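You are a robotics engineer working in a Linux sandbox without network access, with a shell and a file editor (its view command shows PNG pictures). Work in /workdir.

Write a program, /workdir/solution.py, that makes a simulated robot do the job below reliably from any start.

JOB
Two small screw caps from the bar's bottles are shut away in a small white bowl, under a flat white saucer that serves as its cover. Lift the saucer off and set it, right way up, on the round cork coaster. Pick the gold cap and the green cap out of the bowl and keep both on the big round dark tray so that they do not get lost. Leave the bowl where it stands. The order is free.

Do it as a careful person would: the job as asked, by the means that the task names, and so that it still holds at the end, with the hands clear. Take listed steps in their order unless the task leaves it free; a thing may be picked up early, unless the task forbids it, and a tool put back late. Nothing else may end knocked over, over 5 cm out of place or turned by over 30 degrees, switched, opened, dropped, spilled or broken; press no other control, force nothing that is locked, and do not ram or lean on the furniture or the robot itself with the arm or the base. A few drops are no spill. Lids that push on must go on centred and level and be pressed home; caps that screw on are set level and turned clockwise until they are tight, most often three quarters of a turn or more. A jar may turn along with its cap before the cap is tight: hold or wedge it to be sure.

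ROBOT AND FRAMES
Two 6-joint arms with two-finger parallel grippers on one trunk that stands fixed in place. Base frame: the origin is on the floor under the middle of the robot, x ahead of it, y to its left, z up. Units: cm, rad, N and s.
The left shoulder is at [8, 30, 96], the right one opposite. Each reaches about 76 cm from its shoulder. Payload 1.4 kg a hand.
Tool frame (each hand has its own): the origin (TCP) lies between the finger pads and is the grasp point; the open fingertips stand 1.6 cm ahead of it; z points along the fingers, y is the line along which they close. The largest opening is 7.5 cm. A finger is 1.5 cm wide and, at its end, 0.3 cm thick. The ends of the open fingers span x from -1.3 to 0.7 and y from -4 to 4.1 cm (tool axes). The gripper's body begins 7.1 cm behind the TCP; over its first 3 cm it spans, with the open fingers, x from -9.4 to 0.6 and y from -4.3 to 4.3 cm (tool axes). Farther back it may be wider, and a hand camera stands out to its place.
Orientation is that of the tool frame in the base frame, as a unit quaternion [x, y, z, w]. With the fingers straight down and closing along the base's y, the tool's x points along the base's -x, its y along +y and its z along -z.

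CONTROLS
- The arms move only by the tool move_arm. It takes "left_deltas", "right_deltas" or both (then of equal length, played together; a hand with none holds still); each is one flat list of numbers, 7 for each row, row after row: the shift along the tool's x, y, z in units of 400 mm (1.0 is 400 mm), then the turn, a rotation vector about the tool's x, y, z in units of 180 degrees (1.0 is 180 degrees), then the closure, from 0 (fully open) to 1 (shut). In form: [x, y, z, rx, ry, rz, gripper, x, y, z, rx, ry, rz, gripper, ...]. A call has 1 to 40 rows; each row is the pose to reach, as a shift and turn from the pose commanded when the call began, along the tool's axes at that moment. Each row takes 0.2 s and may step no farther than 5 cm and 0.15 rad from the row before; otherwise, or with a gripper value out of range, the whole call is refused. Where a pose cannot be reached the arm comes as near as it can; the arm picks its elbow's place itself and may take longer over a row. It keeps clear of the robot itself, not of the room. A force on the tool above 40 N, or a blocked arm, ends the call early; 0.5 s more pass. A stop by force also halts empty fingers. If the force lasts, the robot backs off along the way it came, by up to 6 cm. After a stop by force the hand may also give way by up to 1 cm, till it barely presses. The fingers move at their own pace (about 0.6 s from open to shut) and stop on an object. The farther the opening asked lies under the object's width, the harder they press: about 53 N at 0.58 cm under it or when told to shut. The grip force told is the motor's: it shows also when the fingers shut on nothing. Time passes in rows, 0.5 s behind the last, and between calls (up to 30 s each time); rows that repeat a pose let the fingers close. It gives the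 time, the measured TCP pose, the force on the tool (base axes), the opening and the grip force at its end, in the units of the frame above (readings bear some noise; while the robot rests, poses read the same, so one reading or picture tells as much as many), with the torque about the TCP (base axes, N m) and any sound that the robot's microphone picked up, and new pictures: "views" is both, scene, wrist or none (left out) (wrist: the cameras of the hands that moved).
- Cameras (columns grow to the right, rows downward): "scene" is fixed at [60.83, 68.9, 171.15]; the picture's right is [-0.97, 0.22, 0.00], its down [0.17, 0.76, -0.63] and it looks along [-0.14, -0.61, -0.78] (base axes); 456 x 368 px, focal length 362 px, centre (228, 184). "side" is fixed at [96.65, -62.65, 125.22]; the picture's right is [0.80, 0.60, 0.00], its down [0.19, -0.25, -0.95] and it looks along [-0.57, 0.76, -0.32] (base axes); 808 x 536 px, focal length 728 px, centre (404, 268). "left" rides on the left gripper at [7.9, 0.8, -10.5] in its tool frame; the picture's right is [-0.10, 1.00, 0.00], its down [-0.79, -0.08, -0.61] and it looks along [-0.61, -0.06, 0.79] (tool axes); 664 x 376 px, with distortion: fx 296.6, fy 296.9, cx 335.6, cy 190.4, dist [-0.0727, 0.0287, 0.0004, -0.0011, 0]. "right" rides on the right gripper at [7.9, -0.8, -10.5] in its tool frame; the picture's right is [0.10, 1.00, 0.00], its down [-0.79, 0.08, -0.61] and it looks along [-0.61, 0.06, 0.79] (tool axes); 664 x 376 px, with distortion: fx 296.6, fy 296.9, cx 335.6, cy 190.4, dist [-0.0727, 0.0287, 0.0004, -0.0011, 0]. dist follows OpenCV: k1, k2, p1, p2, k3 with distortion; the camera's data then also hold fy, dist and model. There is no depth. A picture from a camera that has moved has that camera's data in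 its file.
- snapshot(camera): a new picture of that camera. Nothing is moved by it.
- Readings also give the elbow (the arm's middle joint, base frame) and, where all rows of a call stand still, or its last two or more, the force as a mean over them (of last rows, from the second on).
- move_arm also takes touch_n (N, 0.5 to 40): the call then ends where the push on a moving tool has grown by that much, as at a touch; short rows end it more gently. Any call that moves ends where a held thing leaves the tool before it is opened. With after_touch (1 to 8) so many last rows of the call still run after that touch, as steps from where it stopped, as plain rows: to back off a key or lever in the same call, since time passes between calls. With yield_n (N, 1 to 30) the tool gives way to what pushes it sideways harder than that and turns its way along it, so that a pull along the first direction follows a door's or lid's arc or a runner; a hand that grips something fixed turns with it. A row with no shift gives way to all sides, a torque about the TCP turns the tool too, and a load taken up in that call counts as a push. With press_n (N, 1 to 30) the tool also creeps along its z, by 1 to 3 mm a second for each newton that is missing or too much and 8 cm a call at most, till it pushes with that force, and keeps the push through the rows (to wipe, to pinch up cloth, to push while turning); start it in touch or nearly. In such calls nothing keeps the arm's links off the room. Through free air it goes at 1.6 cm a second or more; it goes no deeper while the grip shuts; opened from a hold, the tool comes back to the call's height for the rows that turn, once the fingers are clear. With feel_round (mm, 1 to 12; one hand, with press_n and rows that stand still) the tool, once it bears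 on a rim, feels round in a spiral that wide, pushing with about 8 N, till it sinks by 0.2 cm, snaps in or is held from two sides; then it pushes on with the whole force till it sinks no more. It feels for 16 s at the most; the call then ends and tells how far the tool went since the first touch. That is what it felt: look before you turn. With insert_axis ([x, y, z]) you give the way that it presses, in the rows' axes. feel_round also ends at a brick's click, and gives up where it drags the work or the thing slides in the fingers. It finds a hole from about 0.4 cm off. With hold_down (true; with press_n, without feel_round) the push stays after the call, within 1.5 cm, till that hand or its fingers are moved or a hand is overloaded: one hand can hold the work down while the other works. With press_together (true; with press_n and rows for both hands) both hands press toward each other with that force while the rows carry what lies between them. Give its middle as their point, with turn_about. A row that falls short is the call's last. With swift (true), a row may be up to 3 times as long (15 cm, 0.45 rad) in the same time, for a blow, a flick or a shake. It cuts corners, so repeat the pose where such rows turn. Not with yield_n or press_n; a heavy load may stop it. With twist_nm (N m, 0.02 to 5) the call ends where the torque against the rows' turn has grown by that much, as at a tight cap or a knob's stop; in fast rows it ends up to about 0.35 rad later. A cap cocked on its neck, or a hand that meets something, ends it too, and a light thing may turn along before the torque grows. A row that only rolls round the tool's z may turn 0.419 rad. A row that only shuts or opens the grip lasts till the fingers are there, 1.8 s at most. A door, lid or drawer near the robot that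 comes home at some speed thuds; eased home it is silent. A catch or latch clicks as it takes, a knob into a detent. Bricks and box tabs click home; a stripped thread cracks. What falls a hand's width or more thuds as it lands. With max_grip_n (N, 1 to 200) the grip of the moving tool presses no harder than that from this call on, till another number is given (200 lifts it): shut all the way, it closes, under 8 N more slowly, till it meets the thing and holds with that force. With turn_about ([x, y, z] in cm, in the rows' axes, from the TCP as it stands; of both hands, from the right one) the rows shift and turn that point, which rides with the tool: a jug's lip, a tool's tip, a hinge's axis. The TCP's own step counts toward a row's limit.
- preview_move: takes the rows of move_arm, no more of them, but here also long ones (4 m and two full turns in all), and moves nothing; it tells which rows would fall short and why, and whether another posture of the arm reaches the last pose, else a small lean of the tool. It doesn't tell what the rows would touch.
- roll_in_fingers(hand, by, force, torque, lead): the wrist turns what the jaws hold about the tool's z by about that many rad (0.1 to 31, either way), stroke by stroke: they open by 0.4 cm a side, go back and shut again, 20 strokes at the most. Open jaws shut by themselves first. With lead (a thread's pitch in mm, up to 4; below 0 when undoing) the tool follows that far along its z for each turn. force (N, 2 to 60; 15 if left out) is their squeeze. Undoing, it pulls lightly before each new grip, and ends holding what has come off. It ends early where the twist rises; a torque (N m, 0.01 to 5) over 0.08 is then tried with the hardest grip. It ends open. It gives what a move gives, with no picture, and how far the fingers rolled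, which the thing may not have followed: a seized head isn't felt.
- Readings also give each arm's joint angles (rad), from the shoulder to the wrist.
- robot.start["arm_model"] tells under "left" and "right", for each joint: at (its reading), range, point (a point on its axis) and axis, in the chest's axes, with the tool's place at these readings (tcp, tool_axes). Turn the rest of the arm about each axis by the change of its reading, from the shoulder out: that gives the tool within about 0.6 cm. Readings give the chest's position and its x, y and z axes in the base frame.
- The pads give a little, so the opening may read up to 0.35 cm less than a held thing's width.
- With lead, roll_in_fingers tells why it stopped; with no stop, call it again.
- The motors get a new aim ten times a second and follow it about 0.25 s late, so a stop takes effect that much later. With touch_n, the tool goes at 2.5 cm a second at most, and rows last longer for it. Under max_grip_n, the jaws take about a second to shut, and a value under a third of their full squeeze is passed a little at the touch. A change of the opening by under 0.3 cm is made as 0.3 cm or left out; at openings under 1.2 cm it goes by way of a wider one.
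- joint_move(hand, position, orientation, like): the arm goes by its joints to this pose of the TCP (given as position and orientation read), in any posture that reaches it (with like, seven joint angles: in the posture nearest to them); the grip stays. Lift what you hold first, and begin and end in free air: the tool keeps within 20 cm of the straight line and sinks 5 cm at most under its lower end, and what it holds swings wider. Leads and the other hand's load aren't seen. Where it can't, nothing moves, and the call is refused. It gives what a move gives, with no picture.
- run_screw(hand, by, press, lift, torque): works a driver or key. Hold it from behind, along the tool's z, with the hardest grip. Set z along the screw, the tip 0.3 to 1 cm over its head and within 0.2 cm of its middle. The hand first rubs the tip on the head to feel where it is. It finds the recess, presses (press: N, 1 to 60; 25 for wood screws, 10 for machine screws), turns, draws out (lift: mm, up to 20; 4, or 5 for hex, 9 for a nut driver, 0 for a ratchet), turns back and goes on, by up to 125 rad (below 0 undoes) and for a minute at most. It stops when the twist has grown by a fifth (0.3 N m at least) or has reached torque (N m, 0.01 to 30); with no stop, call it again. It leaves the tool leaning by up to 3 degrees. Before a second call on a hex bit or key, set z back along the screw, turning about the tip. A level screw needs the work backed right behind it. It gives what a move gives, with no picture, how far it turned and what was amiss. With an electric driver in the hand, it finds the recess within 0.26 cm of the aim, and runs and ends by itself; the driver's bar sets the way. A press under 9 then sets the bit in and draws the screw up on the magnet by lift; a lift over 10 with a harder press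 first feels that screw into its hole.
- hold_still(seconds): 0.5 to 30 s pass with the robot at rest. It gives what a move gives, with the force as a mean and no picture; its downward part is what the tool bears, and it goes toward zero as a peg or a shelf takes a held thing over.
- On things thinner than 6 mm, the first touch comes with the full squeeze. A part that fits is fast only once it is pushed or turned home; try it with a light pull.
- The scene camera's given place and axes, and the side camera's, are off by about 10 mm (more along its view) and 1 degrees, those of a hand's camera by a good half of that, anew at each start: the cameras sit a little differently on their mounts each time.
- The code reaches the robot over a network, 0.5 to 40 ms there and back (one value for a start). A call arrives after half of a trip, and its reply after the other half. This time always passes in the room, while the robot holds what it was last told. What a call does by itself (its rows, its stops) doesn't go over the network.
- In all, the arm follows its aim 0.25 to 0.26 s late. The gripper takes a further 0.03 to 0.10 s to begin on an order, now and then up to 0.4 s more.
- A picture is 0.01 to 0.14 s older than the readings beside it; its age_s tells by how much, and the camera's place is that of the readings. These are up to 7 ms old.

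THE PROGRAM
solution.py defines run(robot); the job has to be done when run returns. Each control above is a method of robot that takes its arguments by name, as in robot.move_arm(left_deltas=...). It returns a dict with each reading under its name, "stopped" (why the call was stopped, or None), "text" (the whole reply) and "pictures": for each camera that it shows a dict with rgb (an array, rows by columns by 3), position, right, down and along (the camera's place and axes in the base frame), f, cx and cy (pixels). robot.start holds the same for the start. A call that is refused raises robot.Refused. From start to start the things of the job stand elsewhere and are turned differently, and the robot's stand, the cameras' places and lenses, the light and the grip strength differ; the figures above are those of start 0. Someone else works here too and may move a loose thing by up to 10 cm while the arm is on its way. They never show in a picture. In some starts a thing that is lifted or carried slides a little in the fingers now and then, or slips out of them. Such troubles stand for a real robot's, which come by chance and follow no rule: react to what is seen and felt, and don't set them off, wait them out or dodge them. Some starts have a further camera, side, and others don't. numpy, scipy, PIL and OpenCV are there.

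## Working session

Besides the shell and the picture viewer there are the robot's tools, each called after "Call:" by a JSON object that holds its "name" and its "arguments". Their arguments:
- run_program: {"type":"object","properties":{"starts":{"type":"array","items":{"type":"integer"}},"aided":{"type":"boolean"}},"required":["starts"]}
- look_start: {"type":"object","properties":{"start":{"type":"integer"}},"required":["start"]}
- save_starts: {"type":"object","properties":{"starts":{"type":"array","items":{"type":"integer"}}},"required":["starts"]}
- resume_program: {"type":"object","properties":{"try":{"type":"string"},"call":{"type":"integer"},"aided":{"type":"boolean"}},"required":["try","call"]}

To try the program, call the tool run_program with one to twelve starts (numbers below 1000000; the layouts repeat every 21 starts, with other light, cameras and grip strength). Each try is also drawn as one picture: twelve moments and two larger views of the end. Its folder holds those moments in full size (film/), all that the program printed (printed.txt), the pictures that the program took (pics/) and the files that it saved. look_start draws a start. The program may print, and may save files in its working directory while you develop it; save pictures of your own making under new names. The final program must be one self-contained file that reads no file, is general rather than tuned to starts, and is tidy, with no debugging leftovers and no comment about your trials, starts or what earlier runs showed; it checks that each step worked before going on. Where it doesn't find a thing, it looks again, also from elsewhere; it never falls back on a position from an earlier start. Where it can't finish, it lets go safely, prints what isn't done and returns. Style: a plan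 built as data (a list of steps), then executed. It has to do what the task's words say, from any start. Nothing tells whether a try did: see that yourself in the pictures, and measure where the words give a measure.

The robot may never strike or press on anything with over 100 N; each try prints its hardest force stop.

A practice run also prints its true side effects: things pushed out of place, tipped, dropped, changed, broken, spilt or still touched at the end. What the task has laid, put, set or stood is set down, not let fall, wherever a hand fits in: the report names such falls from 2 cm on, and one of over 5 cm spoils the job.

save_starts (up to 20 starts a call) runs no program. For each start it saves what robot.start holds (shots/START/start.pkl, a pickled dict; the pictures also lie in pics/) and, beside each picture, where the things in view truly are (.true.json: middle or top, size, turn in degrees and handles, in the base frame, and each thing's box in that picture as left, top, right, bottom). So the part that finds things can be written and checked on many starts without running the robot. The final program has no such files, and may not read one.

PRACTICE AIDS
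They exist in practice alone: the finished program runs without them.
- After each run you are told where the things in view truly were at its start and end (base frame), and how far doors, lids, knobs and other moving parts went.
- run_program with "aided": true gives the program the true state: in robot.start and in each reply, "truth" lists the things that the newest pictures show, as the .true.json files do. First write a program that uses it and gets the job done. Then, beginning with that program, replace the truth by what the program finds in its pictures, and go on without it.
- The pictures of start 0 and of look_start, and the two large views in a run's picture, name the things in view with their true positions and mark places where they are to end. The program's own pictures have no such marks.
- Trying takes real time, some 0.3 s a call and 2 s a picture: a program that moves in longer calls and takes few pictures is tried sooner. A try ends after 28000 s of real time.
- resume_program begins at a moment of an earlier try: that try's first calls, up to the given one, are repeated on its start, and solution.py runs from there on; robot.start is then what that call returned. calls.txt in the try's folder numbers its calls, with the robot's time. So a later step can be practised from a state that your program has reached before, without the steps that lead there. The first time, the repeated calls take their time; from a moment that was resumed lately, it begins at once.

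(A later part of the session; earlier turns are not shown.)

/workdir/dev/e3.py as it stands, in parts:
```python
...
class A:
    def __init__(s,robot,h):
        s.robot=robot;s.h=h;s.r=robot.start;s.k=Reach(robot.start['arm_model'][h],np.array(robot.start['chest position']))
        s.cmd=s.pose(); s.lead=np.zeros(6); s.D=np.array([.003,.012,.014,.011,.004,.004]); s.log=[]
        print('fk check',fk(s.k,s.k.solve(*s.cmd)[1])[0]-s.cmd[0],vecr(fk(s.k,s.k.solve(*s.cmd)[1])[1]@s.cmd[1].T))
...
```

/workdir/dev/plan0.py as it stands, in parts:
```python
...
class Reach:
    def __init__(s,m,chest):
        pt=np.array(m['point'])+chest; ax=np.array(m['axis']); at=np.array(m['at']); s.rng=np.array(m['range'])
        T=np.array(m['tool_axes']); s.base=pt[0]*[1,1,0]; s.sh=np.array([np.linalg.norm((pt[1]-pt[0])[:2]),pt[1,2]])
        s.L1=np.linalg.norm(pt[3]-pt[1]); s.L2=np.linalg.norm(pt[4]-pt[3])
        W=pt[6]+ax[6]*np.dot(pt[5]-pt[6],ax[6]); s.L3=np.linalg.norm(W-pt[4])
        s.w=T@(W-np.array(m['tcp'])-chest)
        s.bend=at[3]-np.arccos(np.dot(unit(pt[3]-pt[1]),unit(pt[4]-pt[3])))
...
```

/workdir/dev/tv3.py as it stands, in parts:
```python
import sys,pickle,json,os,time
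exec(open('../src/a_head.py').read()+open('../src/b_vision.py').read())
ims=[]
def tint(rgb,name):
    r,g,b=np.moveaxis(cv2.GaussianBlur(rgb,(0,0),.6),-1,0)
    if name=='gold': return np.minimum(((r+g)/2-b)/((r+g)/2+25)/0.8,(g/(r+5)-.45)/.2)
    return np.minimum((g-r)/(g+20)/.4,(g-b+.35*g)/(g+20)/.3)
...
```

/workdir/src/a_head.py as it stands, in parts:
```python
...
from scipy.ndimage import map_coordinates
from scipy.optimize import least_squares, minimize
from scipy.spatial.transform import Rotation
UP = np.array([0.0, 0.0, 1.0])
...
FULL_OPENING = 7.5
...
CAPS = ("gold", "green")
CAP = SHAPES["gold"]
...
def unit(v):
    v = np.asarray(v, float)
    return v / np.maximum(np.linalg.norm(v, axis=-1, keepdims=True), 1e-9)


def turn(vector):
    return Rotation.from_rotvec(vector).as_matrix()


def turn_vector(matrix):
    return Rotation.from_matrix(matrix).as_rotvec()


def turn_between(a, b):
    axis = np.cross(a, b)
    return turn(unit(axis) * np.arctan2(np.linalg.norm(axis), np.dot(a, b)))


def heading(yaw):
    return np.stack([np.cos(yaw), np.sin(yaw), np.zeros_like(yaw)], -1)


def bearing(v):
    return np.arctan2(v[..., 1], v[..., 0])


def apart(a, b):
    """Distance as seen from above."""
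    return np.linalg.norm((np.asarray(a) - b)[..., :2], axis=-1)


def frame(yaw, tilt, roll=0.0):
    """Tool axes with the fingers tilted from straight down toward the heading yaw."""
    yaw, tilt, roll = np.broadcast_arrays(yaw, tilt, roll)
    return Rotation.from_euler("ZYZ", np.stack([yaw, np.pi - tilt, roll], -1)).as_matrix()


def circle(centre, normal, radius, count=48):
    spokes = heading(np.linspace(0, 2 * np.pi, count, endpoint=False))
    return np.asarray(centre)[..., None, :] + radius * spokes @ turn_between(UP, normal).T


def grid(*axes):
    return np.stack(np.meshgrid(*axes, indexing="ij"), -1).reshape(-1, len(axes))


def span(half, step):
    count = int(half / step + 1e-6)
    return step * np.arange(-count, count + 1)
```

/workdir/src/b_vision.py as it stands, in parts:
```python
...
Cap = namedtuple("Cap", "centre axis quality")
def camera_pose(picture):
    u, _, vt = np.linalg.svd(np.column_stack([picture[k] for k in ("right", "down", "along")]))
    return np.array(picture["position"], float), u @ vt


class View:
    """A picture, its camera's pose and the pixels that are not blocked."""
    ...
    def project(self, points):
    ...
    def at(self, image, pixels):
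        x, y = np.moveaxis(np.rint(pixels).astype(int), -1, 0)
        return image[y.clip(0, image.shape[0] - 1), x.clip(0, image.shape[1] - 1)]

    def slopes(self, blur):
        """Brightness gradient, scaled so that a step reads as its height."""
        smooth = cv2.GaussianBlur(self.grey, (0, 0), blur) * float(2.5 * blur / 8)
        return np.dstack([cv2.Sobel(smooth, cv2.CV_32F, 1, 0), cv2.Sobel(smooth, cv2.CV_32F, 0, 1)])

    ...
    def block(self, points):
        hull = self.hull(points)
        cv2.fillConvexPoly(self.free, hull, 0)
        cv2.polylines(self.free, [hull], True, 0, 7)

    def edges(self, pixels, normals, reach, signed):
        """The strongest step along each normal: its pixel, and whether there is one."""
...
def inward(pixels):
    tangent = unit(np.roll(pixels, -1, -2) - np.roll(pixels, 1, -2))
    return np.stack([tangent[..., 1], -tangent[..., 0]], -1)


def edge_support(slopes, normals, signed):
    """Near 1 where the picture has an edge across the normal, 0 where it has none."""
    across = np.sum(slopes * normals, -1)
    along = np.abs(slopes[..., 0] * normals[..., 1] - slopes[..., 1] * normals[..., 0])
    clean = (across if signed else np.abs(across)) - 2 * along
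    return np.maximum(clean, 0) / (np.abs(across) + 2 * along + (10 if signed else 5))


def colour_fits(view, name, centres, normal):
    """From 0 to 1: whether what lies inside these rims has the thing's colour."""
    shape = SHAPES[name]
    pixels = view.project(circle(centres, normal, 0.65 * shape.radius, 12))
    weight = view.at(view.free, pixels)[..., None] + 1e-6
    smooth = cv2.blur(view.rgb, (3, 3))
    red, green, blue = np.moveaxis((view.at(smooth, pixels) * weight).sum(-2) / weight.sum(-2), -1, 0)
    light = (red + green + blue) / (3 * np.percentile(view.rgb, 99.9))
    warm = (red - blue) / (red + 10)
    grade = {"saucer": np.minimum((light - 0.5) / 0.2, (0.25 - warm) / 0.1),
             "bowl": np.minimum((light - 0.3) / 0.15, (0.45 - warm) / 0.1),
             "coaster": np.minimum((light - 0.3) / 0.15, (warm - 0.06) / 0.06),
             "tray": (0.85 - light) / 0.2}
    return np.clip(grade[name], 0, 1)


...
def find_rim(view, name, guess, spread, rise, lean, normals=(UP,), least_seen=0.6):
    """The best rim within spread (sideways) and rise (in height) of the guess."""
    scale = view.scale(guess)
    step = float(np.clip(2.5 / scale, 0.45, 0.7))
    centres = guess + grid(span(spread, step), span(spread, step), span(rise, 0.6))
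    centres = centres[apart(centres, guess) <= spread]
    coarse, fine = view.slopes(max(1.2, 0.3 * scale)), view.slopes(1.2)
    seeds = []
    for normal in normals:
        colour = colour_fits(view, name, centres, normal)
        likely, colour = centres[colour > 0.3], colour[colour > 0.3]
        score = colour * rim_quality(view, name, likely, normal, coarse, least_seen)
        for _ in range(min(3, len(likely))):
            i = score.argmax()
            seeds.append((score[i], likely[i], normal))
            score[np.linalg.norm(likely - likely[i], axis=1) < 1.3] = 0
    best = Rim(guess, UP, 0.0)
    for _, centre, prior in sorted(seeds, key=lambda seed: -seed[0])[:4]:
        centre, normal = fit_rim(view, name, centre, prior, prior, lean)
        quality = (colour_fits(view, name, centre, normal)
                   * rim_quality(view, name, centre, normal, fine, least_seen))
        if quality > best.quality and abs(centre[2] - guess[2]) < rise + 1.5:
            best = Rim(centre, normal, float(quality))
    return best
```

View /tmp/a.png

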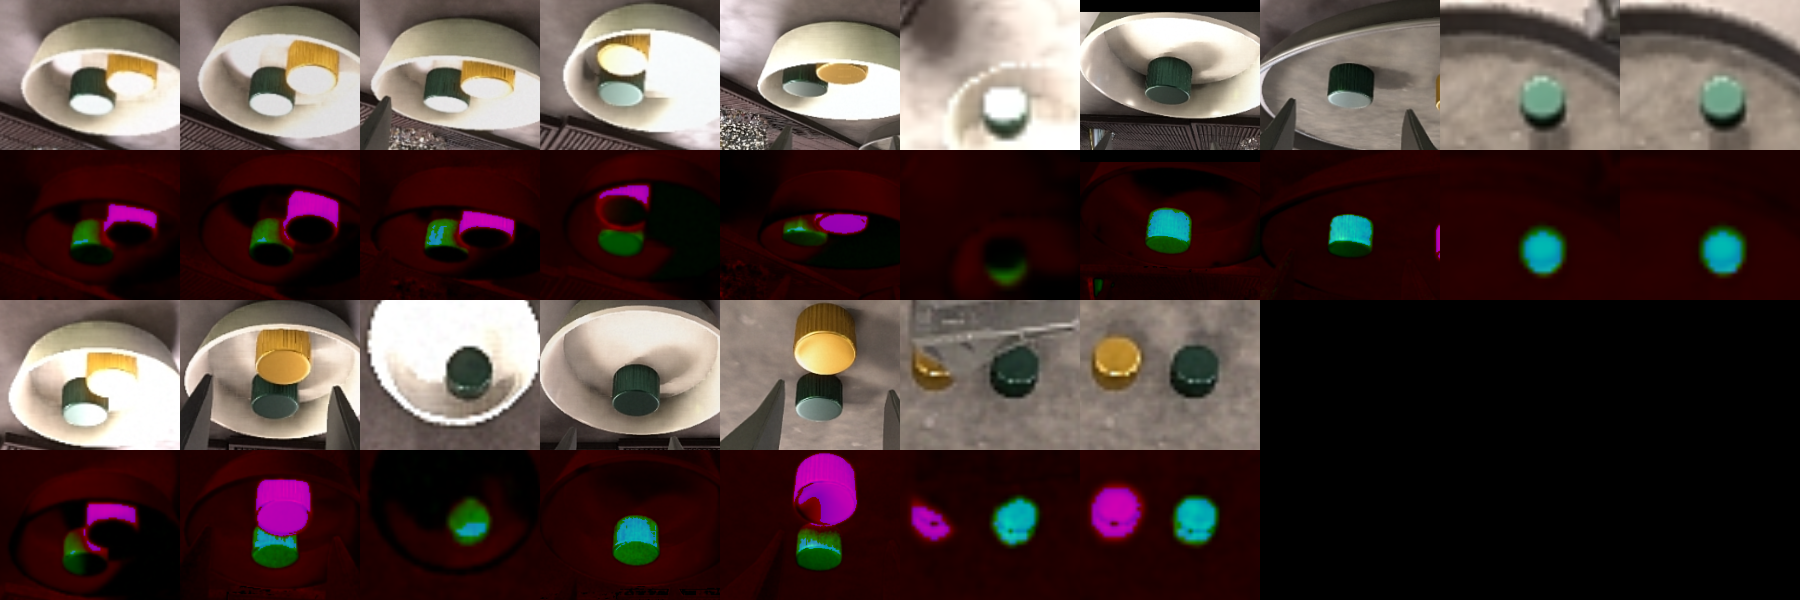

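```bash
cd /workdir/src && python3 - <<'EOF'
s=open('b_vision.py').read()
s=s.replace('''             "coaster": np.minimum((light - 0.3) / 0.15, (warm - 0.06) / 0.06),
''','''             "coaster": np.maximum(np.minimum((light - 0.3) / 0.1, (warm - 0.1) / 0.1), (light - 0.75) / 0.1),
''')
s=s.replace("abs(centre[2] - guess[2]) < rise + 1.5:","abs(centre[2] - guess[2]) < 1.5 * rise + 1:")
s+='''def tint(view, name):
    """For each pixel, from 0 to 1, how much it has the cap's colour."""
    red, green, blue = np.moveaxis(cv2.GaussianBlur(view.rgb, (0, 0), 0.7), -1, 0)
    if name == "gold":
        yellow = (red + green) / 2
        grade = np.minimum(((yellow - blue) / (yellow + 25) - 0.3) / 0.2, (green / (red + 5) - 0.45) / 0.15)
    else:
        grade = np.minimum(((green - red) / (green + 20) - 0.04) / 0.1, (1.35 * green - blue) / (0.2 * green + 4))
    return np.clip(grade, 0, 1)


def cap_quality(view, centres, axis, colour, seen, slopes):
    """Colour on the side, none just outside, and edges along the outline.  Ends may glare."""
    toward = unit(view.origin - centres)
    end = np.sign(toward @ axis)[:, None] * axis
    side = unit(np.cross(end, toward))
    basis = np.stack([np.cross(side, end), side, end], 1)

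    def pixels(radius, angles, heights):
        angle, height = grid(np.radians(angles), heights).T
        local = radius * heading(angle) + height[:, None] * UP
        return view.project(centres[:, None] + local @ basis)

    def mean(values, where, least):
        weight = view.at(seen, where)
        return (values * weight).sum(1) / np.maximum(weight.sum(1), least * weight.shape[1])

    r, h = CAP.radius, CAP.height / 2
    front, back = np.arange(-75, 76, 25), np.arange(105, 256, 25)
    wall = pixels(r, front, [-0.8 * h, -0.3 * h, 0.3 * h, 0.8 * h])
    outside = np.hstack([pixels(r + 0.3, [-90, 90], [-0.6 * h, 0, 0.6 * h]),
                         pixels(r + 0.2, front, [-h - 0.25]), pixels(r + 0.2, back, [h + 0.25])])
    painted = mean(view.at(colour, wall), wall, 0.25) - mean(view.at(colour, outside), outside, 0.5)
    curves = [(np.r_[front, back], [h], 2, 0), (front, [-h], 2, 0), ([-90, 90], [-0.6 * h, 0, 0.6 * h], 0, 0.1)]
    points = np.hstack([pixels(r, angles, heights) for angles, heights, _, _ in curves])
    ahead = np.hstack([pixels(r, np.add(angles, da), np.add(heights, dh)) for angles, heights, da, dh in curves])
    normals = unit(ahead - points)[..., ::-1] * [1, -1]
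    found = view.at(slopes, points)
    strength = np.linalg.norm(found, axis=-1)
    outlined = mean(edge_support(found, normals, False) * (0.5 + 0.5 * np.tanh(strength / 40)), points, 0.5)
    return np.minimum(painted + 0.1, 0.5 * painted + 0.6 * outlined)


def find_cap(view, name, guess, spread, level, slack):
    """The best cap of this colour near the guess, standing or lying on the surface level(points)."""
    colour = tint(view, name)
    other = tint(view, CAPS[1 - CAPS.index(name)])
    seen = np.maximum(view.free * (other < 0.5), colour > 0.5).astype(np.uint8)
    seen[[0, -1]] = seen[:, [0, -1]] = 0
    scale = view.scale(guess)
    near = cv2.dilate(cv2.blur(colour, (3, 3)), np.ones((int(1.5 * scale) + 1,) * 2, np.uint8)) > 0.6
    spots = guess + grid(span(spread, 0.35), span(spread, 0.35), [0.0])
    spots = spots[apart(spots, guess) <= spread]
    spots[:, 2] = level(spots)
    spots = spots[view.at(near, view.project(spots + UP))]
    coarse, fine = view.slopes(max(1.0, 0.15 * scale)), view.slopes(1.0)
    best = Cap(guess, UP, 0.0)
    for axis in [UP, *heading(np.radians(np.arange(0, 180, 22.5)))] if len(spots) else []:
        standing = axis[2] > 0.5
        centres = spots + UP * (CAP.height / 2 if standing else CAP.radius)
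        centre = centres[cap_quality(view, centres, axis, colour, seen, coarse).argmax()]
        sight = view.origin - centre
        slides = span(slack, 0.15)[:, None] * sight / sight[2]
        shifts = (grid(span(0.5, 0.1), span(0.5, 0.1), [0.0])[:, None] + slides).reshape(-1, 3)
        quality = cap_quality(view, centre + shifts, axis, colour, seen, fine) - 0.1 * shifts[:, 2] ** 2
        top = np.argsort(quality)[-5:]
        score = float(quality.max()) * (1.0 if standing else 0.88)
        if score > best.quality:
            best = Cap(centre + shifts[top].mean(0), axis, score)
    return best


# Corners of the finger on the tool's +y side, with y counted from its pad, and the
# edges between them that the hand's camera sees: (from, to, number of samples).
FINGER = np.array([[0.49, 0.28, 1.6], [0.75, 0.62, -1.42], [0.95, 2.02, -5.3],
                   [0.49, 0.0, 1.6], [-0.85, 0.0, 1.57], [-4.52, 0.0, -3.9]])
FINGER_EDGES = ((0, 1, 8), (1, 2, 14), (3, 4, 4), (4, 5, 14), (0, 3, 1))


def both_fingers(points, opening):
    shifted = points + [0, opening / 2, 0]
    return np.vstack([shifted, shifted * [1, -1, 1]])


def fit_mount(pictures, mount):
    """The camera's true pose on the hand, from the fingers in (picture, opening) pairs."""
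    points = np.vstack([FINGER[a] + np.outer((np.arange(n) + 0.7) / (n + 0.4), FINGER[b] - FINGER[a])
                        for a, b, n in FINGER_EDGES])
    onward = points + 0.01 * np.vstack([[FINGER[b] - FINGER[a]] * n for a, b, n in FINGER_EDGES])
    views = [(View(picture, mount), opening) for picture, opening in pictures]

    def outline(view, opening, x):
        view.origin, view.axes = mount[0] + x[:3], turn(x[3:]) @ mount[1]
        pixels = view.project(both_fingers(points, opening))
        return pixels, unit(view.project(both_fingers(onward, opening)) - pixels)[:, ::-1] * [1, -1]

    shifts = grid(span(2.2, 0.11), span(1.5, 0.1), span(2.2, 0.11))
    score = 0
    for view, opening in views:
        normals = outline(view, opening, np.zeros(6))[1]
        pixels = view.project(both_fingers(points, opening) - shifts[:, None])
        score = score + edge_support(view.at(view.slopes(1.5), pixels), normals, False).mean(1)
    x = np.r_[shifts[np.argmax(score)], 0, 0, 0]
    for reach in (5, 3, 2):
        marks = []
        for view, opening in views:
            pixels, normals = outline(view, opening, x)
            marks.append((view, opening, normals, *view.edges(pixels, normals, reach, False)))

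        def misfit(x):
            miss = [np.sum((outline(view, opening, x)[0] - found) * normals, 1)[good]
                    for view, opening, normals, found, good in marks]
            return np.concatenate(miss + [x[:3], 50 * x[3:]])

        x = least_squares(misfit, x, loss="soft_l1", f_scale=0.5).x
    return mount[0] + x[:3], turn(x[3:]) @ mount[1]


'''
open('b_vision.py','w').write(s)
EOF
sed -i 's/import least_squares, minimize/import least_squares/' a_head.py
cat > ../dev/tv4.py <<'EOF'
import sys,pickle,json,os,time
exec(open('../src/a_head.py').read()+open('../src/b_vision.py').read())
np.set_printoptions(precision=2,suppress=True,linewidth=200)
V,X=pickle.load(open('fing.pkl','rb')); E=[]
for (s,h),x in X.items():
    d=pickle.load(open(f'../shots/{s}/start.pkl','rb')); R=Rotation.from_quat(d[h+'_orientation']).as_matrix(); o,A=camera_pose(d['pictures'][h])
    nom=np.array([7.93,.78,-10.56]) if h=='left' else np.array([7.94,-.76,-10.47]); t0=time.time()
    m=fit_mount([(d['pictures'][h],d[h+'_opening'])],(R.T@(o-d[h+'_position']),R.T@A)); e=m[0]-nom-x[:3]; E.append(e)
    if np.linalg.norm(e)>.2: print(s,h,e,x[:3])
print(np.mean(E,0),np.std(E,0),time.time()-t0)
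EOF
cd ../dev; python3 tv4.py
```

```text
[-0.02 -0.    0.  ] [0.02 0.05 0.03] 0.39566588401794434
```

```bash
cd /workdir/src && cat > c_arm.py <<'EOF'
# ---------------------------------------------------------------- arms

class Setback(Exception):
    """Something did not go as planned; the step may be tried again."""


class Arm:
    """Kinematics in the angles: base, shoulder, elbow, wrist pitch, wrist swing, roll."""

    def __init__(self, model, chest):
        point, axis = np.array(model["point"]) + chest, np.array(model["axis"])
        self.limits = np.array(model["range"])
        self.base = point[0] * [1, 1, 0]
        self.shoulder = np.array([apart(point[1], point[0]), point[1, 2]])
        wrist = point[6] + axis[6] * np.dot(point[5] - point[6], axis[6])
        upper, fore = point[3] - point[1], point[4] - point[3]
        self.links = np.linalg.norm([upper, fore, wrist - point[4]], axis=1)
        self.wrist = np.array(model["tool_axes"]) @ (wrist - np.array(model["tcp"]) - chest)
        self.bend = model["at"][3] - np.arccos(np.dot(unit(upper), unit(fore)))

    def solve(self, position, axes):
        """Joint angles for tool poses, and the reach that is left over."""
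        upper, fore, hand = self.links
        wrist = position + axes @ self.wrist - self.base
        base = bearing(wrist)
        out, along = heading(base), axes[..., 2]
        pitch = np.arctan2(np.sum(along * out, -1), -along[..., 2])
        swing = np.arcsin(np.clip(np.sum(along * np.cross(UP, out), -1), -1, 1))
        r = apart(wrist, 0) - hand * np.sin(pitch) - self.shoulder[0]
        h = wrist[..., 2] + hand * np.cos(pitch) - self.shoulder[1]
        bend = np.arccos(np.clip((r * r + h * h - upper ** 2 - fore ** 2) / (2 * upper * fore), -1, 1))
        shoulder = np.arctan2(r, h) - np.arctan2(fore * np.sin(bend), upper + fore * np.cos(bend))
        elbow = bend + self.bend
        unrolled = -out * np.cos(pitch)[..., None] - UP * np.sin(pitch)[..., None]
        roll = np.arctan2(-np.sum(axes[..., 1] * unrolled, -1), np.sum(axes[..., 0] * unrolled, -1))
        angles = np.stack([base, shoulder, elbow, np.pi - pitch - shoulder - elbow, swing, roll], -1)
        return angles, upper + fore - np.hypot(r, h)

    def pose(self, angles):
        base, shoulder, elbow, wrist, swing, roll = angles
        slants = np.array([shoulder, shoulder + elbow - self.bend, shoulder + elbow + wrist])
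        r, h = self.shoulder + [self.links @ np.sin(slants), self.links @ np.cos(slants)]
        axes = frame(base, np.pi - slants[2]) @ turn([-swing, 0, 0]) @ turn([0, 0, roll])
        return self.base + r * heading(base) + h * UP - axes @ self.wrist, axes

    def margin(self, position, axes):
        """How far poses are from the nearest limit, counting 0.1 rad as 1 cm."""
        angles, spare = self.solve(position, axes)
        _, shoulder, elbow, wrist, swing, roll = np.moveaxis(angles, -1, 0)
        room = [shoulder - self.limits[1, 0], self.limits[3, 1] - elbow, self.limits[4, 1] - np.abs(wrist),
                1.2 - np.abs(swing), self.limits[6, 1] - np.abs(roll)]
        return np.minimum(spare, 10 * np.min(room, 0))


class Hand:
    """One arm with its gripper and camera.  Poses are corrected by what the camera has seen."""

    FRICTION = np.array([0.0035, 0.012, 0.009, 0.007, 0.004, 0.005])  # dead band of each joint
    MOST_SAG = np.array([0.01, 0.05, 0.05, 0.05, 0.02, 0.02])

    def __init__(self, robot, name):
        self.robot, self.name, self.reading = robot, name, robot.start
        self.arm = Arm(robot.start["arm_model"][name], np.array(robot.start["chest position"]))
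        self.command = self.read_pose()
        self.closure = 0.0
        self.lead = np.zeros(6)  # the side of its dead band that each joint is on
        self.sag = np.zeros(6)  # how far each joint trails its command besides
        self.lean, self.rise, self.doubt = np.eye(3), 0.0, 0.08  # the readings' error in tilt and height
        self.parked = False
        self.holds = None
        picture = robot.start["pictures"][name]
        (position, axes), (origin, camera) = self.command, camera_pose(picture)
        self.told_mount = self.mount = axes.T @ (origin - position), axes.T @ camera
        self.finger_pictures = [(picture, self.opening)]

    @property
    def opening(self):
        return self.reading[self.name + "_opening"]

    def read_pose(self):
        return (np.array(self.reading[self.name + "_position"], float),
                Rotation.from_quat(self.reading[self.name + "_orientation"]).as_matrix())

    def facing(self, position):
        return frame(bearing(position - self.arm.base), np.pi)

    def corrected(self, position, axes):
        facing = self.facing(position)
        return position + self.rise * UP, facing @ self.lean @ facing.T @ axes

    def as_read(self, position, axes):
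        facing = self.facing(position)
        return position - self.rise * UP, facing @ self.lean.T @ np.swapaxes(facing, -1, -2) @ axes

    def pose(self):
        return self.corrected(*self.read_pose())

    def margin(self, position, axes):
        return self.arm.margin(*self.as_read(position, axes))

    def play(self, poses, **options):
        """Run through these commanded poses, one to a row."""
        position, axes = self.command
        rows = [np.r_[axes.T @ (p - position) / 40, turn_vector(axes.T @ a) / np.pi, self.closure] for p, a in poses]
        self.reading = self.robot.move_arm(**{self.name + "_deltas": np.concatenate(rows).tolist()}, **options)
        self.command = poses[-1]
        if self.reading["stopped"] or "out of reach" in self.reading["text"]:
            self.command, self.lead = self.read_pose(), np.zeros(6)
        if self.reading["stopped"]:
            raise Setback(f"the {self.name} hand was stopped: {self.reading['stopped']}")

    def move(self, position, axes, pace=2.5, opening=None, learn=0.3, final_sag=None):
        """Go straight to a pose, leading each joint by its dead band.  Pace is in cm a row.

        The share learn of the remaining error goes into the sag; it must be 0 in contact.
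        """
        if opening is not None:
            self.closure = 1 - opening / FULL_OPENING
        start, start_axes = self.read_pose()
        goal, goal_axes = self.as_read(position, axes)
        swing = turn_vector(start_axes.T @ goal_axes)
        length = max(np.linalg.norm(goal - start) / pace, np.linalg.norm(swing) / 0.11)
        count = int(np.clip(np.ceil(1.5 * length) + 2, 4, 40))
        final_sag = self.sag if final_sag is None else final_sag
        before, poses = self.arm.solve(start, start_axes)[0], []
        for t in np.arange(1, count + 1) / count:
            t = t * t * (3 - 2 * t)
            angles = self.arm.solve(start + t * (goal - start), start_axes @ turn(t * swing))[0]
            self.lead = np.clip(self.lead + np.clip((angles - before) / 0.002, -1, 1), -1, 1)
            poses.append(self.arm.pose(angles + self.FRICTION * self.lead + self.sag + t * (final_sag - self.sag)))
            before = angles
        self.parked = False
        self.play(poses)
        error = before - self.arm.solve(*self.read_pose())[0]
        self.sag = np.clip(final_sag + learn * error, -self.MOST_SAG, self.MOST_SAG)

    def settle(self, position, axes, within, pace=2.5, opening=None):
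        """Move, and touch the pose up till it is near enough."""
        self.move(position, axes, pace, opening)
        for _ in range(2):
            if np.linalg.norm(self.pose()[0] - position) > within:
                self.move(position, axes, pace)

    def grip(self, opening, force):
        self.closure = 1 - opening / FULL_OPENING
        self.play([self.command] * 4, max_grip_n=force)

    def look(self):
        picture = self.robot.snapshot(camera=self.name)["pictures"][self.name]
        if len(self.finger_pictures) < 2:
            self.finger_pictures.append((picture, self.opening))
            self.mount = fit_mount(self.finger_pictures, self.told_mount)
        origin, camera = camera_pose(picture)
        axes = camera @ self.told_mount[1].T
        position, axes = self.corrected(origin - axes @ self.told_mount[0], axes)
        view = View(picture, (position + axes @ self.mount[0], axes @ self.mount[1]))
        fingers = position + both_fingers(np.vstack([FINGER, [[0.65, 2.0, -6.4], [-4.5, 1.9, -4.4]]]), self.opening) @ axes.T
        for finger in np.split(fingers, 2):
            view.block(finger)
        view.block(position + grid([-5.0, 1.0], [-5.5, 5.5], [-5.5, -7.0]) @ axes.T)
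        return view

    def calibrate(self, rim, height):
        """Take a rim as level and at this height; returns where its centre then is."""
        position = self.pose()[0]
        level, facing = turn_between(rim.normal, UP), self.facing(position)
        centre = position + level @ (rim.centre - position)
        self.lean = facing.T @ level @ facing @ self.lean
        self.rise += height - centre[2]
        self.doubt = 0.03
        return np.r_[centre[:2], height]


EOF
cat > ../dev/tv5.py <<'EOF'
import sys,pickle,json,os,time,types
exec(''.join(open('../src/'+f).read() for f in('a_head.py','b_vision.py','c_arm.py')))
np.set_printoptions(precision=2,suppress=True,linewidth=200)
N={'saucer':'lemon slice dish','coaster':'spare coaster','tray':'round tray','bowl':'berry bowl'}
for run in sys.argv[1:]:
    log=pickle.load(open(f'../runs/{run}/log.pkl','rb')); print('==',run)
    rob=types.SimpleNamespace(start=log[0][-1]); H={h:Hand(rob,h) for h in('left','right')}; T={}
    for e in log[1:]:
        t,r=e[0],e[-1]
        for th in r.get('truth',[]): T[th['name']]=th
        for h in H:
            if h not in (r.get('pictures') or {}): continue
            hand=H[h]; hand.reading=r; rob.snapshot=lambda camera:r
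            names={'survey':['saucer','coaster','tray'],'s12':['saucer'],'s4':['saucer'],'s0':['saucer'],'bowl':['bowl','tray'],'c9':['bowl','tray'],'c6':['bowl'],'c3':['bowl'],'cover':['tray'],'cback':['tray'],'clift':['tray']}.get(t,[])
            for n in names:
                v=hand.look(); c=np.r_[T[N[n]]['centre'][:2],T[N[n]]['foot_top_z'][1]]; t0=time.time()
                rim=find_rim(v,n,c+[1,-1,0],4,1.9,hand.doubt,least_seen=.4); lean=np.degrees(rim.normal[:2])
                out=f'{t:6s} {n:7s} q {rim.quality:.2f} raw {rim.centre-c} lean {lean}'
                if n in('saucer','bowl') and rim.quality>.4: out+=f' -> {hand.calibrate(rim,c[2])-c} rise {hand.rise:.2f}'
                print(out,'%.1fs'%(time.time()-t0))
            if t in('bowl','c9','c6','c3','cback'):
                v=hand.look()
                for n in CAPS:
                    g=np.r_[T[N['tray' if t=='cback' else 'bowl']]['centre'][:2],90.35 if t=='cback' else 90.5]; t0=time.time()
                    cap=find_cap(v,n,g,15 if t=='cback' else 4,lambda p:g[2],.3 if t=='cback' else 0)
                    tr=[np.array(x['centre']) for x in r['truth'] if x['name']=='lid']; e=min([cap.centre-x for x in tr],key=np.linalg.norm)
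                    print(f'          {n:6s} q {cap.quality:.2f} err {e} axis {cap.axis}','%.1fs'%(time.time()-t0))
EOF
cd ../dev; python3 tv5.py 004_start6 004_start9 004_start14
```

```text
== 004_start6
survey saucer  q 0.69 raw [ 0.93 -0.73  0.74] lean [-2.19 -0.08] -> [ 0.34 -0.75  0.  ] rise 0.14 0.1s
survey coaster q 0.68 raw [ 0.13 -0.77  0.1 ] lean [-0.11  0.15] 0.1s
survey tray    q 0.66 raw [ 2.51  1.42 -1.73] lean [-0.22  0.07] 0.1s
s12    saucer  q 0.71 raw [-0.15 -0.07  0.6 ] lean [-0.25 -0.44] -> [-0.19 -0.15  0.  ] rise -0.37 0.1s
s4     saucer  q 0.69 raw [-0.07 -0.25  0.08] lean [0.14 0.02] -> [-0.06 -0.25  0.  ] rise -0.47 0.1s
s0     saucer  q 0.66 raw [ 0.01 -0.06 -0.04] lean [-0.18 -0.54] -> [ 0.01 -0.06  0.  ] rise -0.39 0.2s
bowl   bowl    q 0.51 raw [-0.23 -0.38 -0.07] lean [-0.    0.98] -> [-0.23 -0.18  0.  ] rise -0.40 0.1s
bowl   tray    q 0.71 raw [ 1.7   1.23 -1.23] lean [0.06 0.11] 0.1s
          gold   q 0.35 err [-0.14 -0.02  0.  ] axis [0. 0. 1.] 0.0s
          green  q 0.34 err [2.05 0.68 0.  ] axis [0. 0. 1.] 0.0s
c9     bowl    q 0.59 raw [-0.12 -0.32 -0.25] lean [ 0.9  -0.01] -> [ 0.01 -0.33  0.  ] rise -0.23 0.1s
c9     tray    q 0.57 raw [ 0.96  0.89 -0.71] lean [0.51 0.54] 0.1s
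          gold   q 0.30 err [-2.02  1.05  0.  ] axis [0. 0. 1.] 0.0s
          green  q 0.27 err [ 0.06 -0.1   0.  ] axis [0. 0. 1.] 0.0s
c6     bowl    q 0.62 raw [-0.09  0.07  0.07] lean [-0.15 -0.03] -> [-0.1   0.07  0.  ] rise -0.29 0.1s
          gold   q 0.28 err [-1.81  2.66  0.  ] axis [0. 0. 1.] 0.0s
          green  q 0.26 err [-0.06  0.3   0.  ] axis [0. 0. 1.] 0.0s
c3     bowl    q 0.53 raw [ 0.38  3.31 -0.37] lean [-1.99  0.91] -> [0.31 3.34 0.  ] rise 0.05 0.1s
          gold   q 0.00 err [-2.1  1.3 -1. ] axis [0. 0. 1.] 0.0s
          green  q 0.19 err [0.91 1.98 0.  ] axis [0. 0. 1.] 0.0s
clift  tray    q 0.43 raw [ 3.07 -4.1   1.83] lean [ 0.56 -0.99] 0.2s
cover  tray    q 0.50 raw [-1.75  1.03  0.75] lean [1.12 0.04] 0.2s
cback  tray    q 0.61 raw [0.25 1.16 0.52] lean [ 1.68 -0.32] 0.2s
          gold   q 0.67 err [1.01 2.04 0.13] axis [0. 0. 1.] 0.1s
          green  q 0.00 err [ 5.6   6.5  -1.05] axis [0. 0. 1.] 0.0s
c9     bowl    q 0.73 raw [-0.49  0.46  0.74] lean [ 0.83 -1.11] -> [-0.35  0.29  0.  ] rise -0.77 0.1s
c9     tray    q 0.23 raw [ 3.69 -5.   -2.04] lean [0.19 1.52] 0.2s
          gold   q 0.00 err [-2.4  1.1 -1. ] axis [0. 0. 1.] 0.0s
          green  q 0.60 err [-0.18  0.11  0.  ] axis [0. 0. 1.] 0.0s
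c6     bowl    q 0.73 raw [-0.17  0.36  0.01] lean [-0.14  0.08] -> [-0.18  0.37  0.  ] rise -0.78 0.1s
          gold   q 0.00 err [-2.4  1.1 -1. ] axis [0. 0. 1.] 0.0s
          green  q 0.61 err [-0.01  0.27  0.  ] axis [0. 0. 1.] 0.0s
c3     bowl    q 0.60 raw [-0.18  0.59 -0.03] lean [-0.02 -0.  ] -> [-0.18  0.59  0.  ] rise -0.75 0.1s
          gold   q 0.00 err [-2.4  1.1 -1. ] axis [0. 0. 1.] 0.0s
          green  q 0.64 err [-0.01  0.44  0.  ] axis [0. 0. 1.] 0.0s
clift  tray    q 0.07 raw [ 0.38 -5.28  2.2 ] lean [-2.64  1.06] 0.2s
cover  tray    q 0.68 raw [-1.92  0.96  0.22] lean [0.6  1.04] 0.2s
cback  tray    q 0.58 raw [ 0.39  1.38 -0.46] lean [0.78 0.34] 0.2s
          gold   q 0.65 err [ 0.27  1.26 -0.23] axis [0. 0. 1.] 0.1s
          green  q 0.74 err [ 0.31  1.05 -0.26] axis [0. 0. 1.] 0.1s
== 004_start9
survey saucer  q 0.70 raw [ 0.63 -0.41  0.71] lean [-4.24  3.02] -> [-0.46  0.37  0.  ] rise -0.50 0.1s
survey coaster q 0.57 raw [ 0.53  0.31 -0.09] lean [-0.29 -0.48] 0.1s
survey tray    q 0.65 raw [-0.54  1.61 -1.31] lean [-0.21 -0.64] 0.1s
s12    saucer  q 0.71 raw [-0.4   1.16  0.95] lean [-0.2  -1.27] -> [-0.43  0.97  0.  ] rise -1.27 0.1s
s4     saucer  q 0.68 raw [-0.34  0.87 -0.05] lean [0.06 0.05] -> [-0.34  0.88  0.  ] rise -1.23 0.1s
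s0     saucer  q 0.68 raw [-0.41  0.97 -0.19] lean [ 0.29 -0.27] -> [-0.41  0.97  0.  ] rise -1.05 0.1s
bowl   bowl    q 0.42 raw [-0.38  0.39 -0.18] lean [-0.23  0.73] -> [-0.42  0.53  0.  ] rise -0.90 0.1s
bowl   tray    q 0.72 raw [ 0.42  1.71 -1.43] lean [-0.21  0.1 ] 0.1s
          gold   q 0.36 err [-0.17  0.66  0.  ] axis [0. 0. 1.] 0.0s
          green  q 0.31 err [-0.25  0.78  0.  ] axis [0. 0. 1.] 0.0s
c9     bowl    q 0.73 raw [-0.33  0.95 -0.07] lean [-0.01  0.61] -> [-0.33  1.04  0.  ] rise -0.85 0.1s
c9     tray    q 0.73 raw [-2.23  0.3   0.4 ] lean [0.83 1.22] 0.2s
          gold   q 0.53 err [0.33 1.09 0.  ] axis [0. 0. 1.] 0.0s
          green  q 0.51 err [0.16 1.13 0.  ] axis [0. 0. 1.] 0.0s
c6     bowl    q 0.72 raw [-0.18  0.84 -0.02] lean [0.06 0.01] -> [-0.18  0.84  0.  ] rise -0.83 0.1s
          gold   q 0.54 err [0.31 0.86 0.  ] axis [0. 0. 1.] 0.0s
          green  q 0.51 err [0.35 0.92 0.  ] axis [0. 0. 1.] 0.0s
c3     bowl    q 0.67 raw [-0.06  0.9  -0.  ] lean [-0.12 -0.32] -> [-0.06  0.89  0.  ] rise -0.82 0.1s
          gold   q 0.54 err [0.5  0.93 0.  ] axis [0. 0. 1.] 0.0s
          green  q 0.52 err [0.11 0.97 0.  ] axis [0. 0. 1.] 0.0s
clift  tray    q 0.51 raw [-1.26  0.37  0.02] lean [0.85 1.31] 0.2s
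cover  tray    q 0.56 raw [-0.87  2.06  0.21] lean [-1.7  0.7] 0.2s
cback  tray    q 0.64 raw [-0.21  2.15 -0.03] lean [-1.11 -0.35] 0.2s
          gold   q 0.75 err [ 0.04  1.92 -0.23] axis [0. 0. 1.] 0.1s
          green  q 0.00 err [ 3.    5.9  -1.05] axis [0. 0. 1.] 0.0s
c9     bowl    q 0.76 raw [-0.4   0.69  0.39] lean [0.3 0.3] -> [-0.36  0.73  0.  ] rise -1.23 0.1s
c9     tray    q 0.57 raw [-2.14  0.26  0.15] lean [-0.59  2.06] 0.1s
          gold   q 0.00 err [-2.   0.4 -1. ] axis [0. 0. 1.] 0.0s
          green  q 0.58 err [-0.15  0.75  0.  ] axis [0. 0. 1.] 0.0s
c6     bowl    q 0.76 raw [-0.28  0.72 -0.09] lean [-0.07 -0.01] -> [-0.28  0.72  0.  ] rise -1.14 0.1s
          gold   q 0.00 err [-2.   0.4 -1. ] axis [0. 0. 1.] 0.0s
          green  q 0.59 err [-0.06  0.77  0.  ] axis [0. 0. 1.] 0.0s
c3     bowl    q 0.70 raw [-0.25  0.73 -0.05] lean [-0.09  0.1 ] -> [-0.25  0.73  0.  ] rise -1.09 0.1s
          gold   q 0.00 err [-2.   0.4 -1. ] axis [0. 0. 1.] 0.0s
          green  q 0.60 err [-0.12  0.81  0.  ] axis [0. 0. 1.] 0.0s
clift  tray    q 0.29 raw [-0.38  1.07 -0.26] lean [-0.57  1.29] 0.2s
cover  tray    q 0.69 raw [ 0.29  2.94 -2.38] lean [ 0.44 -0.78] 0.1s
cback  tray    q 0.62 raw [-0.17  2.51 -0.26] lean [-0.46  1.11] 0.2s
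          gold   q 0.70 err [-0.14  1.41 -0.29] axis [0. 0. 1.] 0.1s
          green  q 0.53 err [-0.12  1.63 -0.29] axis [0. 0. 1.] 0.1s
== 004_start14
survey saucer  q 0.65 raw [-0.22  0.5   0.25] lean [ 0.62 -2.88] -> [-0.05 -0.27  0.  ] rise 0.30 0.1s
survey coaster q 0.59 raw [-0.   -0.09  0.22] lean [ 0.03 -0.33] 0.1s
survey tray    q 0.74 raw [ 1.07  1.66 -1.43] lean [-0.01  0.14] 0.1s
s12    saucer  q 0.71 raw [-0.23 -0.08 -0.17] lean [0.51 0.04] -> [-0.14 -0.07  0.  ] rise 0.36 0.1s
s4     saucer  q 0.76 raw [-0.03 -0.11 -0.04] lean [-0.16  0.02] -> [-0.04 -0.11  0.  ] rise 0.42 0.1s
s0     saucer  q 0.72 raw [ 0.1  -0.22 -0.04] lean [-0.12 -0.25] -> [ 0.1  -0.22  0.  ] rise 0.49 0.1s
```

```bash
cd /workdir/dev; cat > tv6.py <<'EOF'
import sys,pickle,json,os,time,types
exec(''.join(open('../src/'+f).read() for f in('a_head.py','b_vision.py','c_arm.py')))
np.set_printoptions(precision=2,suppress=True,linewidth=200)
ims=[]; acc=0; accs=[]
for run,tags in (('004_start6',('c6','c3','bowl')),('004_start9',('c6','c3','bowl'))):
    log=pickle.load(open(f'../runs/{run}/log.pkl','rb'))
    rob=types.SimpleNamespace(start=log[0][-1]); H={h:Hand(rob,h) for h in('left','right')}; T={}
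    for e in log[1:]:
        t,r=e[0],e[-1]
        for th in r.get('truth',[]): T[th['name']]=th
        for h in H:
            if h not in (r.get('pictures') or {}) or t not in tags: continue
            hand=H[h]; hand.reading=r; rob.snapshot=lambda camera:r; v=hand.look()
            c=np.r_[T['berry bowl']['centre'][:2],92.9]; rim=find_rim(v,'bowl',c,1.5,1.3,.08)
            sl=v.slopes(1.); rs=np.arange(4.,5.2,.05); sc=[]
            for rad in rs:
                P=circle(rim.centre-2.9*rim.normal,rim.normal,rad,96); u=v.project(P); near=unit((P-rim.centre)*[1,1,0])@unit((v.origin-rim.centre)*[1,1,0])>.5
                sc.append((np.sum(v.at(sl,u)*inward(u),1)*v.at(v.free,u))[near].mean())
            print(run,t,'%.2f'%rim.quality,'base r %.2f'%rs[np.argmax(sc)],'%.1f'%max(sc))
            im=v.rgb[:,:,::-1].astype(np.uint8).copy(); u0=v.project(rim.centre); s=v.scale(rim.centre)*7
            M=np.array([[220/s,0,225-u0[0]*220/s],[0,220/s,170-u0[1]*220/s]]); im=cv2.warpAffine(im,M,(450,300),flags=cv2.INTER_CUBIC)
            for P in(circle(rim.centre,rim.normal,5.5),circle(rim.centre-2.9*rim.normal,rim.normal,4.6)):
                for u in v.project(P)@M[:,:2].T+M[:,2]: cv2.circle(im,tuple(np.rint(u).astype(int)),1,(0,0,255),-1)
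            ims.append(im)
    # tray cross-section seen from the fixed cameras
n=4
while len(ims)%n: ims.append(ims[0]*0)
cv2.imwrite('/tmp/a.png',np.vstack([np.hstack(ims[i:i+n]) for i in range(0,len(ims),n)]))
EOF
python3 tv6.py
```

```text
004_start6 bowl 0.50 base r 4.40 33.0
004_start6 c6 0.63 base r 4.20 39.1
004_start6 c3 0.47 base r 4.20 29.3
004_start6 c6 0.73 base r 4.40 0.1
004_start6 c3 0.61 base r 4.45 12.0
004_start9 bowl 0.41 base r 4.35 37.6
004_start9 c6 0.72 base r 4.45 32.1
004_start9 c3 0.68 base r 4.45 29.3
004_start9 c6 0.76 base r 4.55 13.5
004_start9 c3 0.69 base r 4.50 25.4
```

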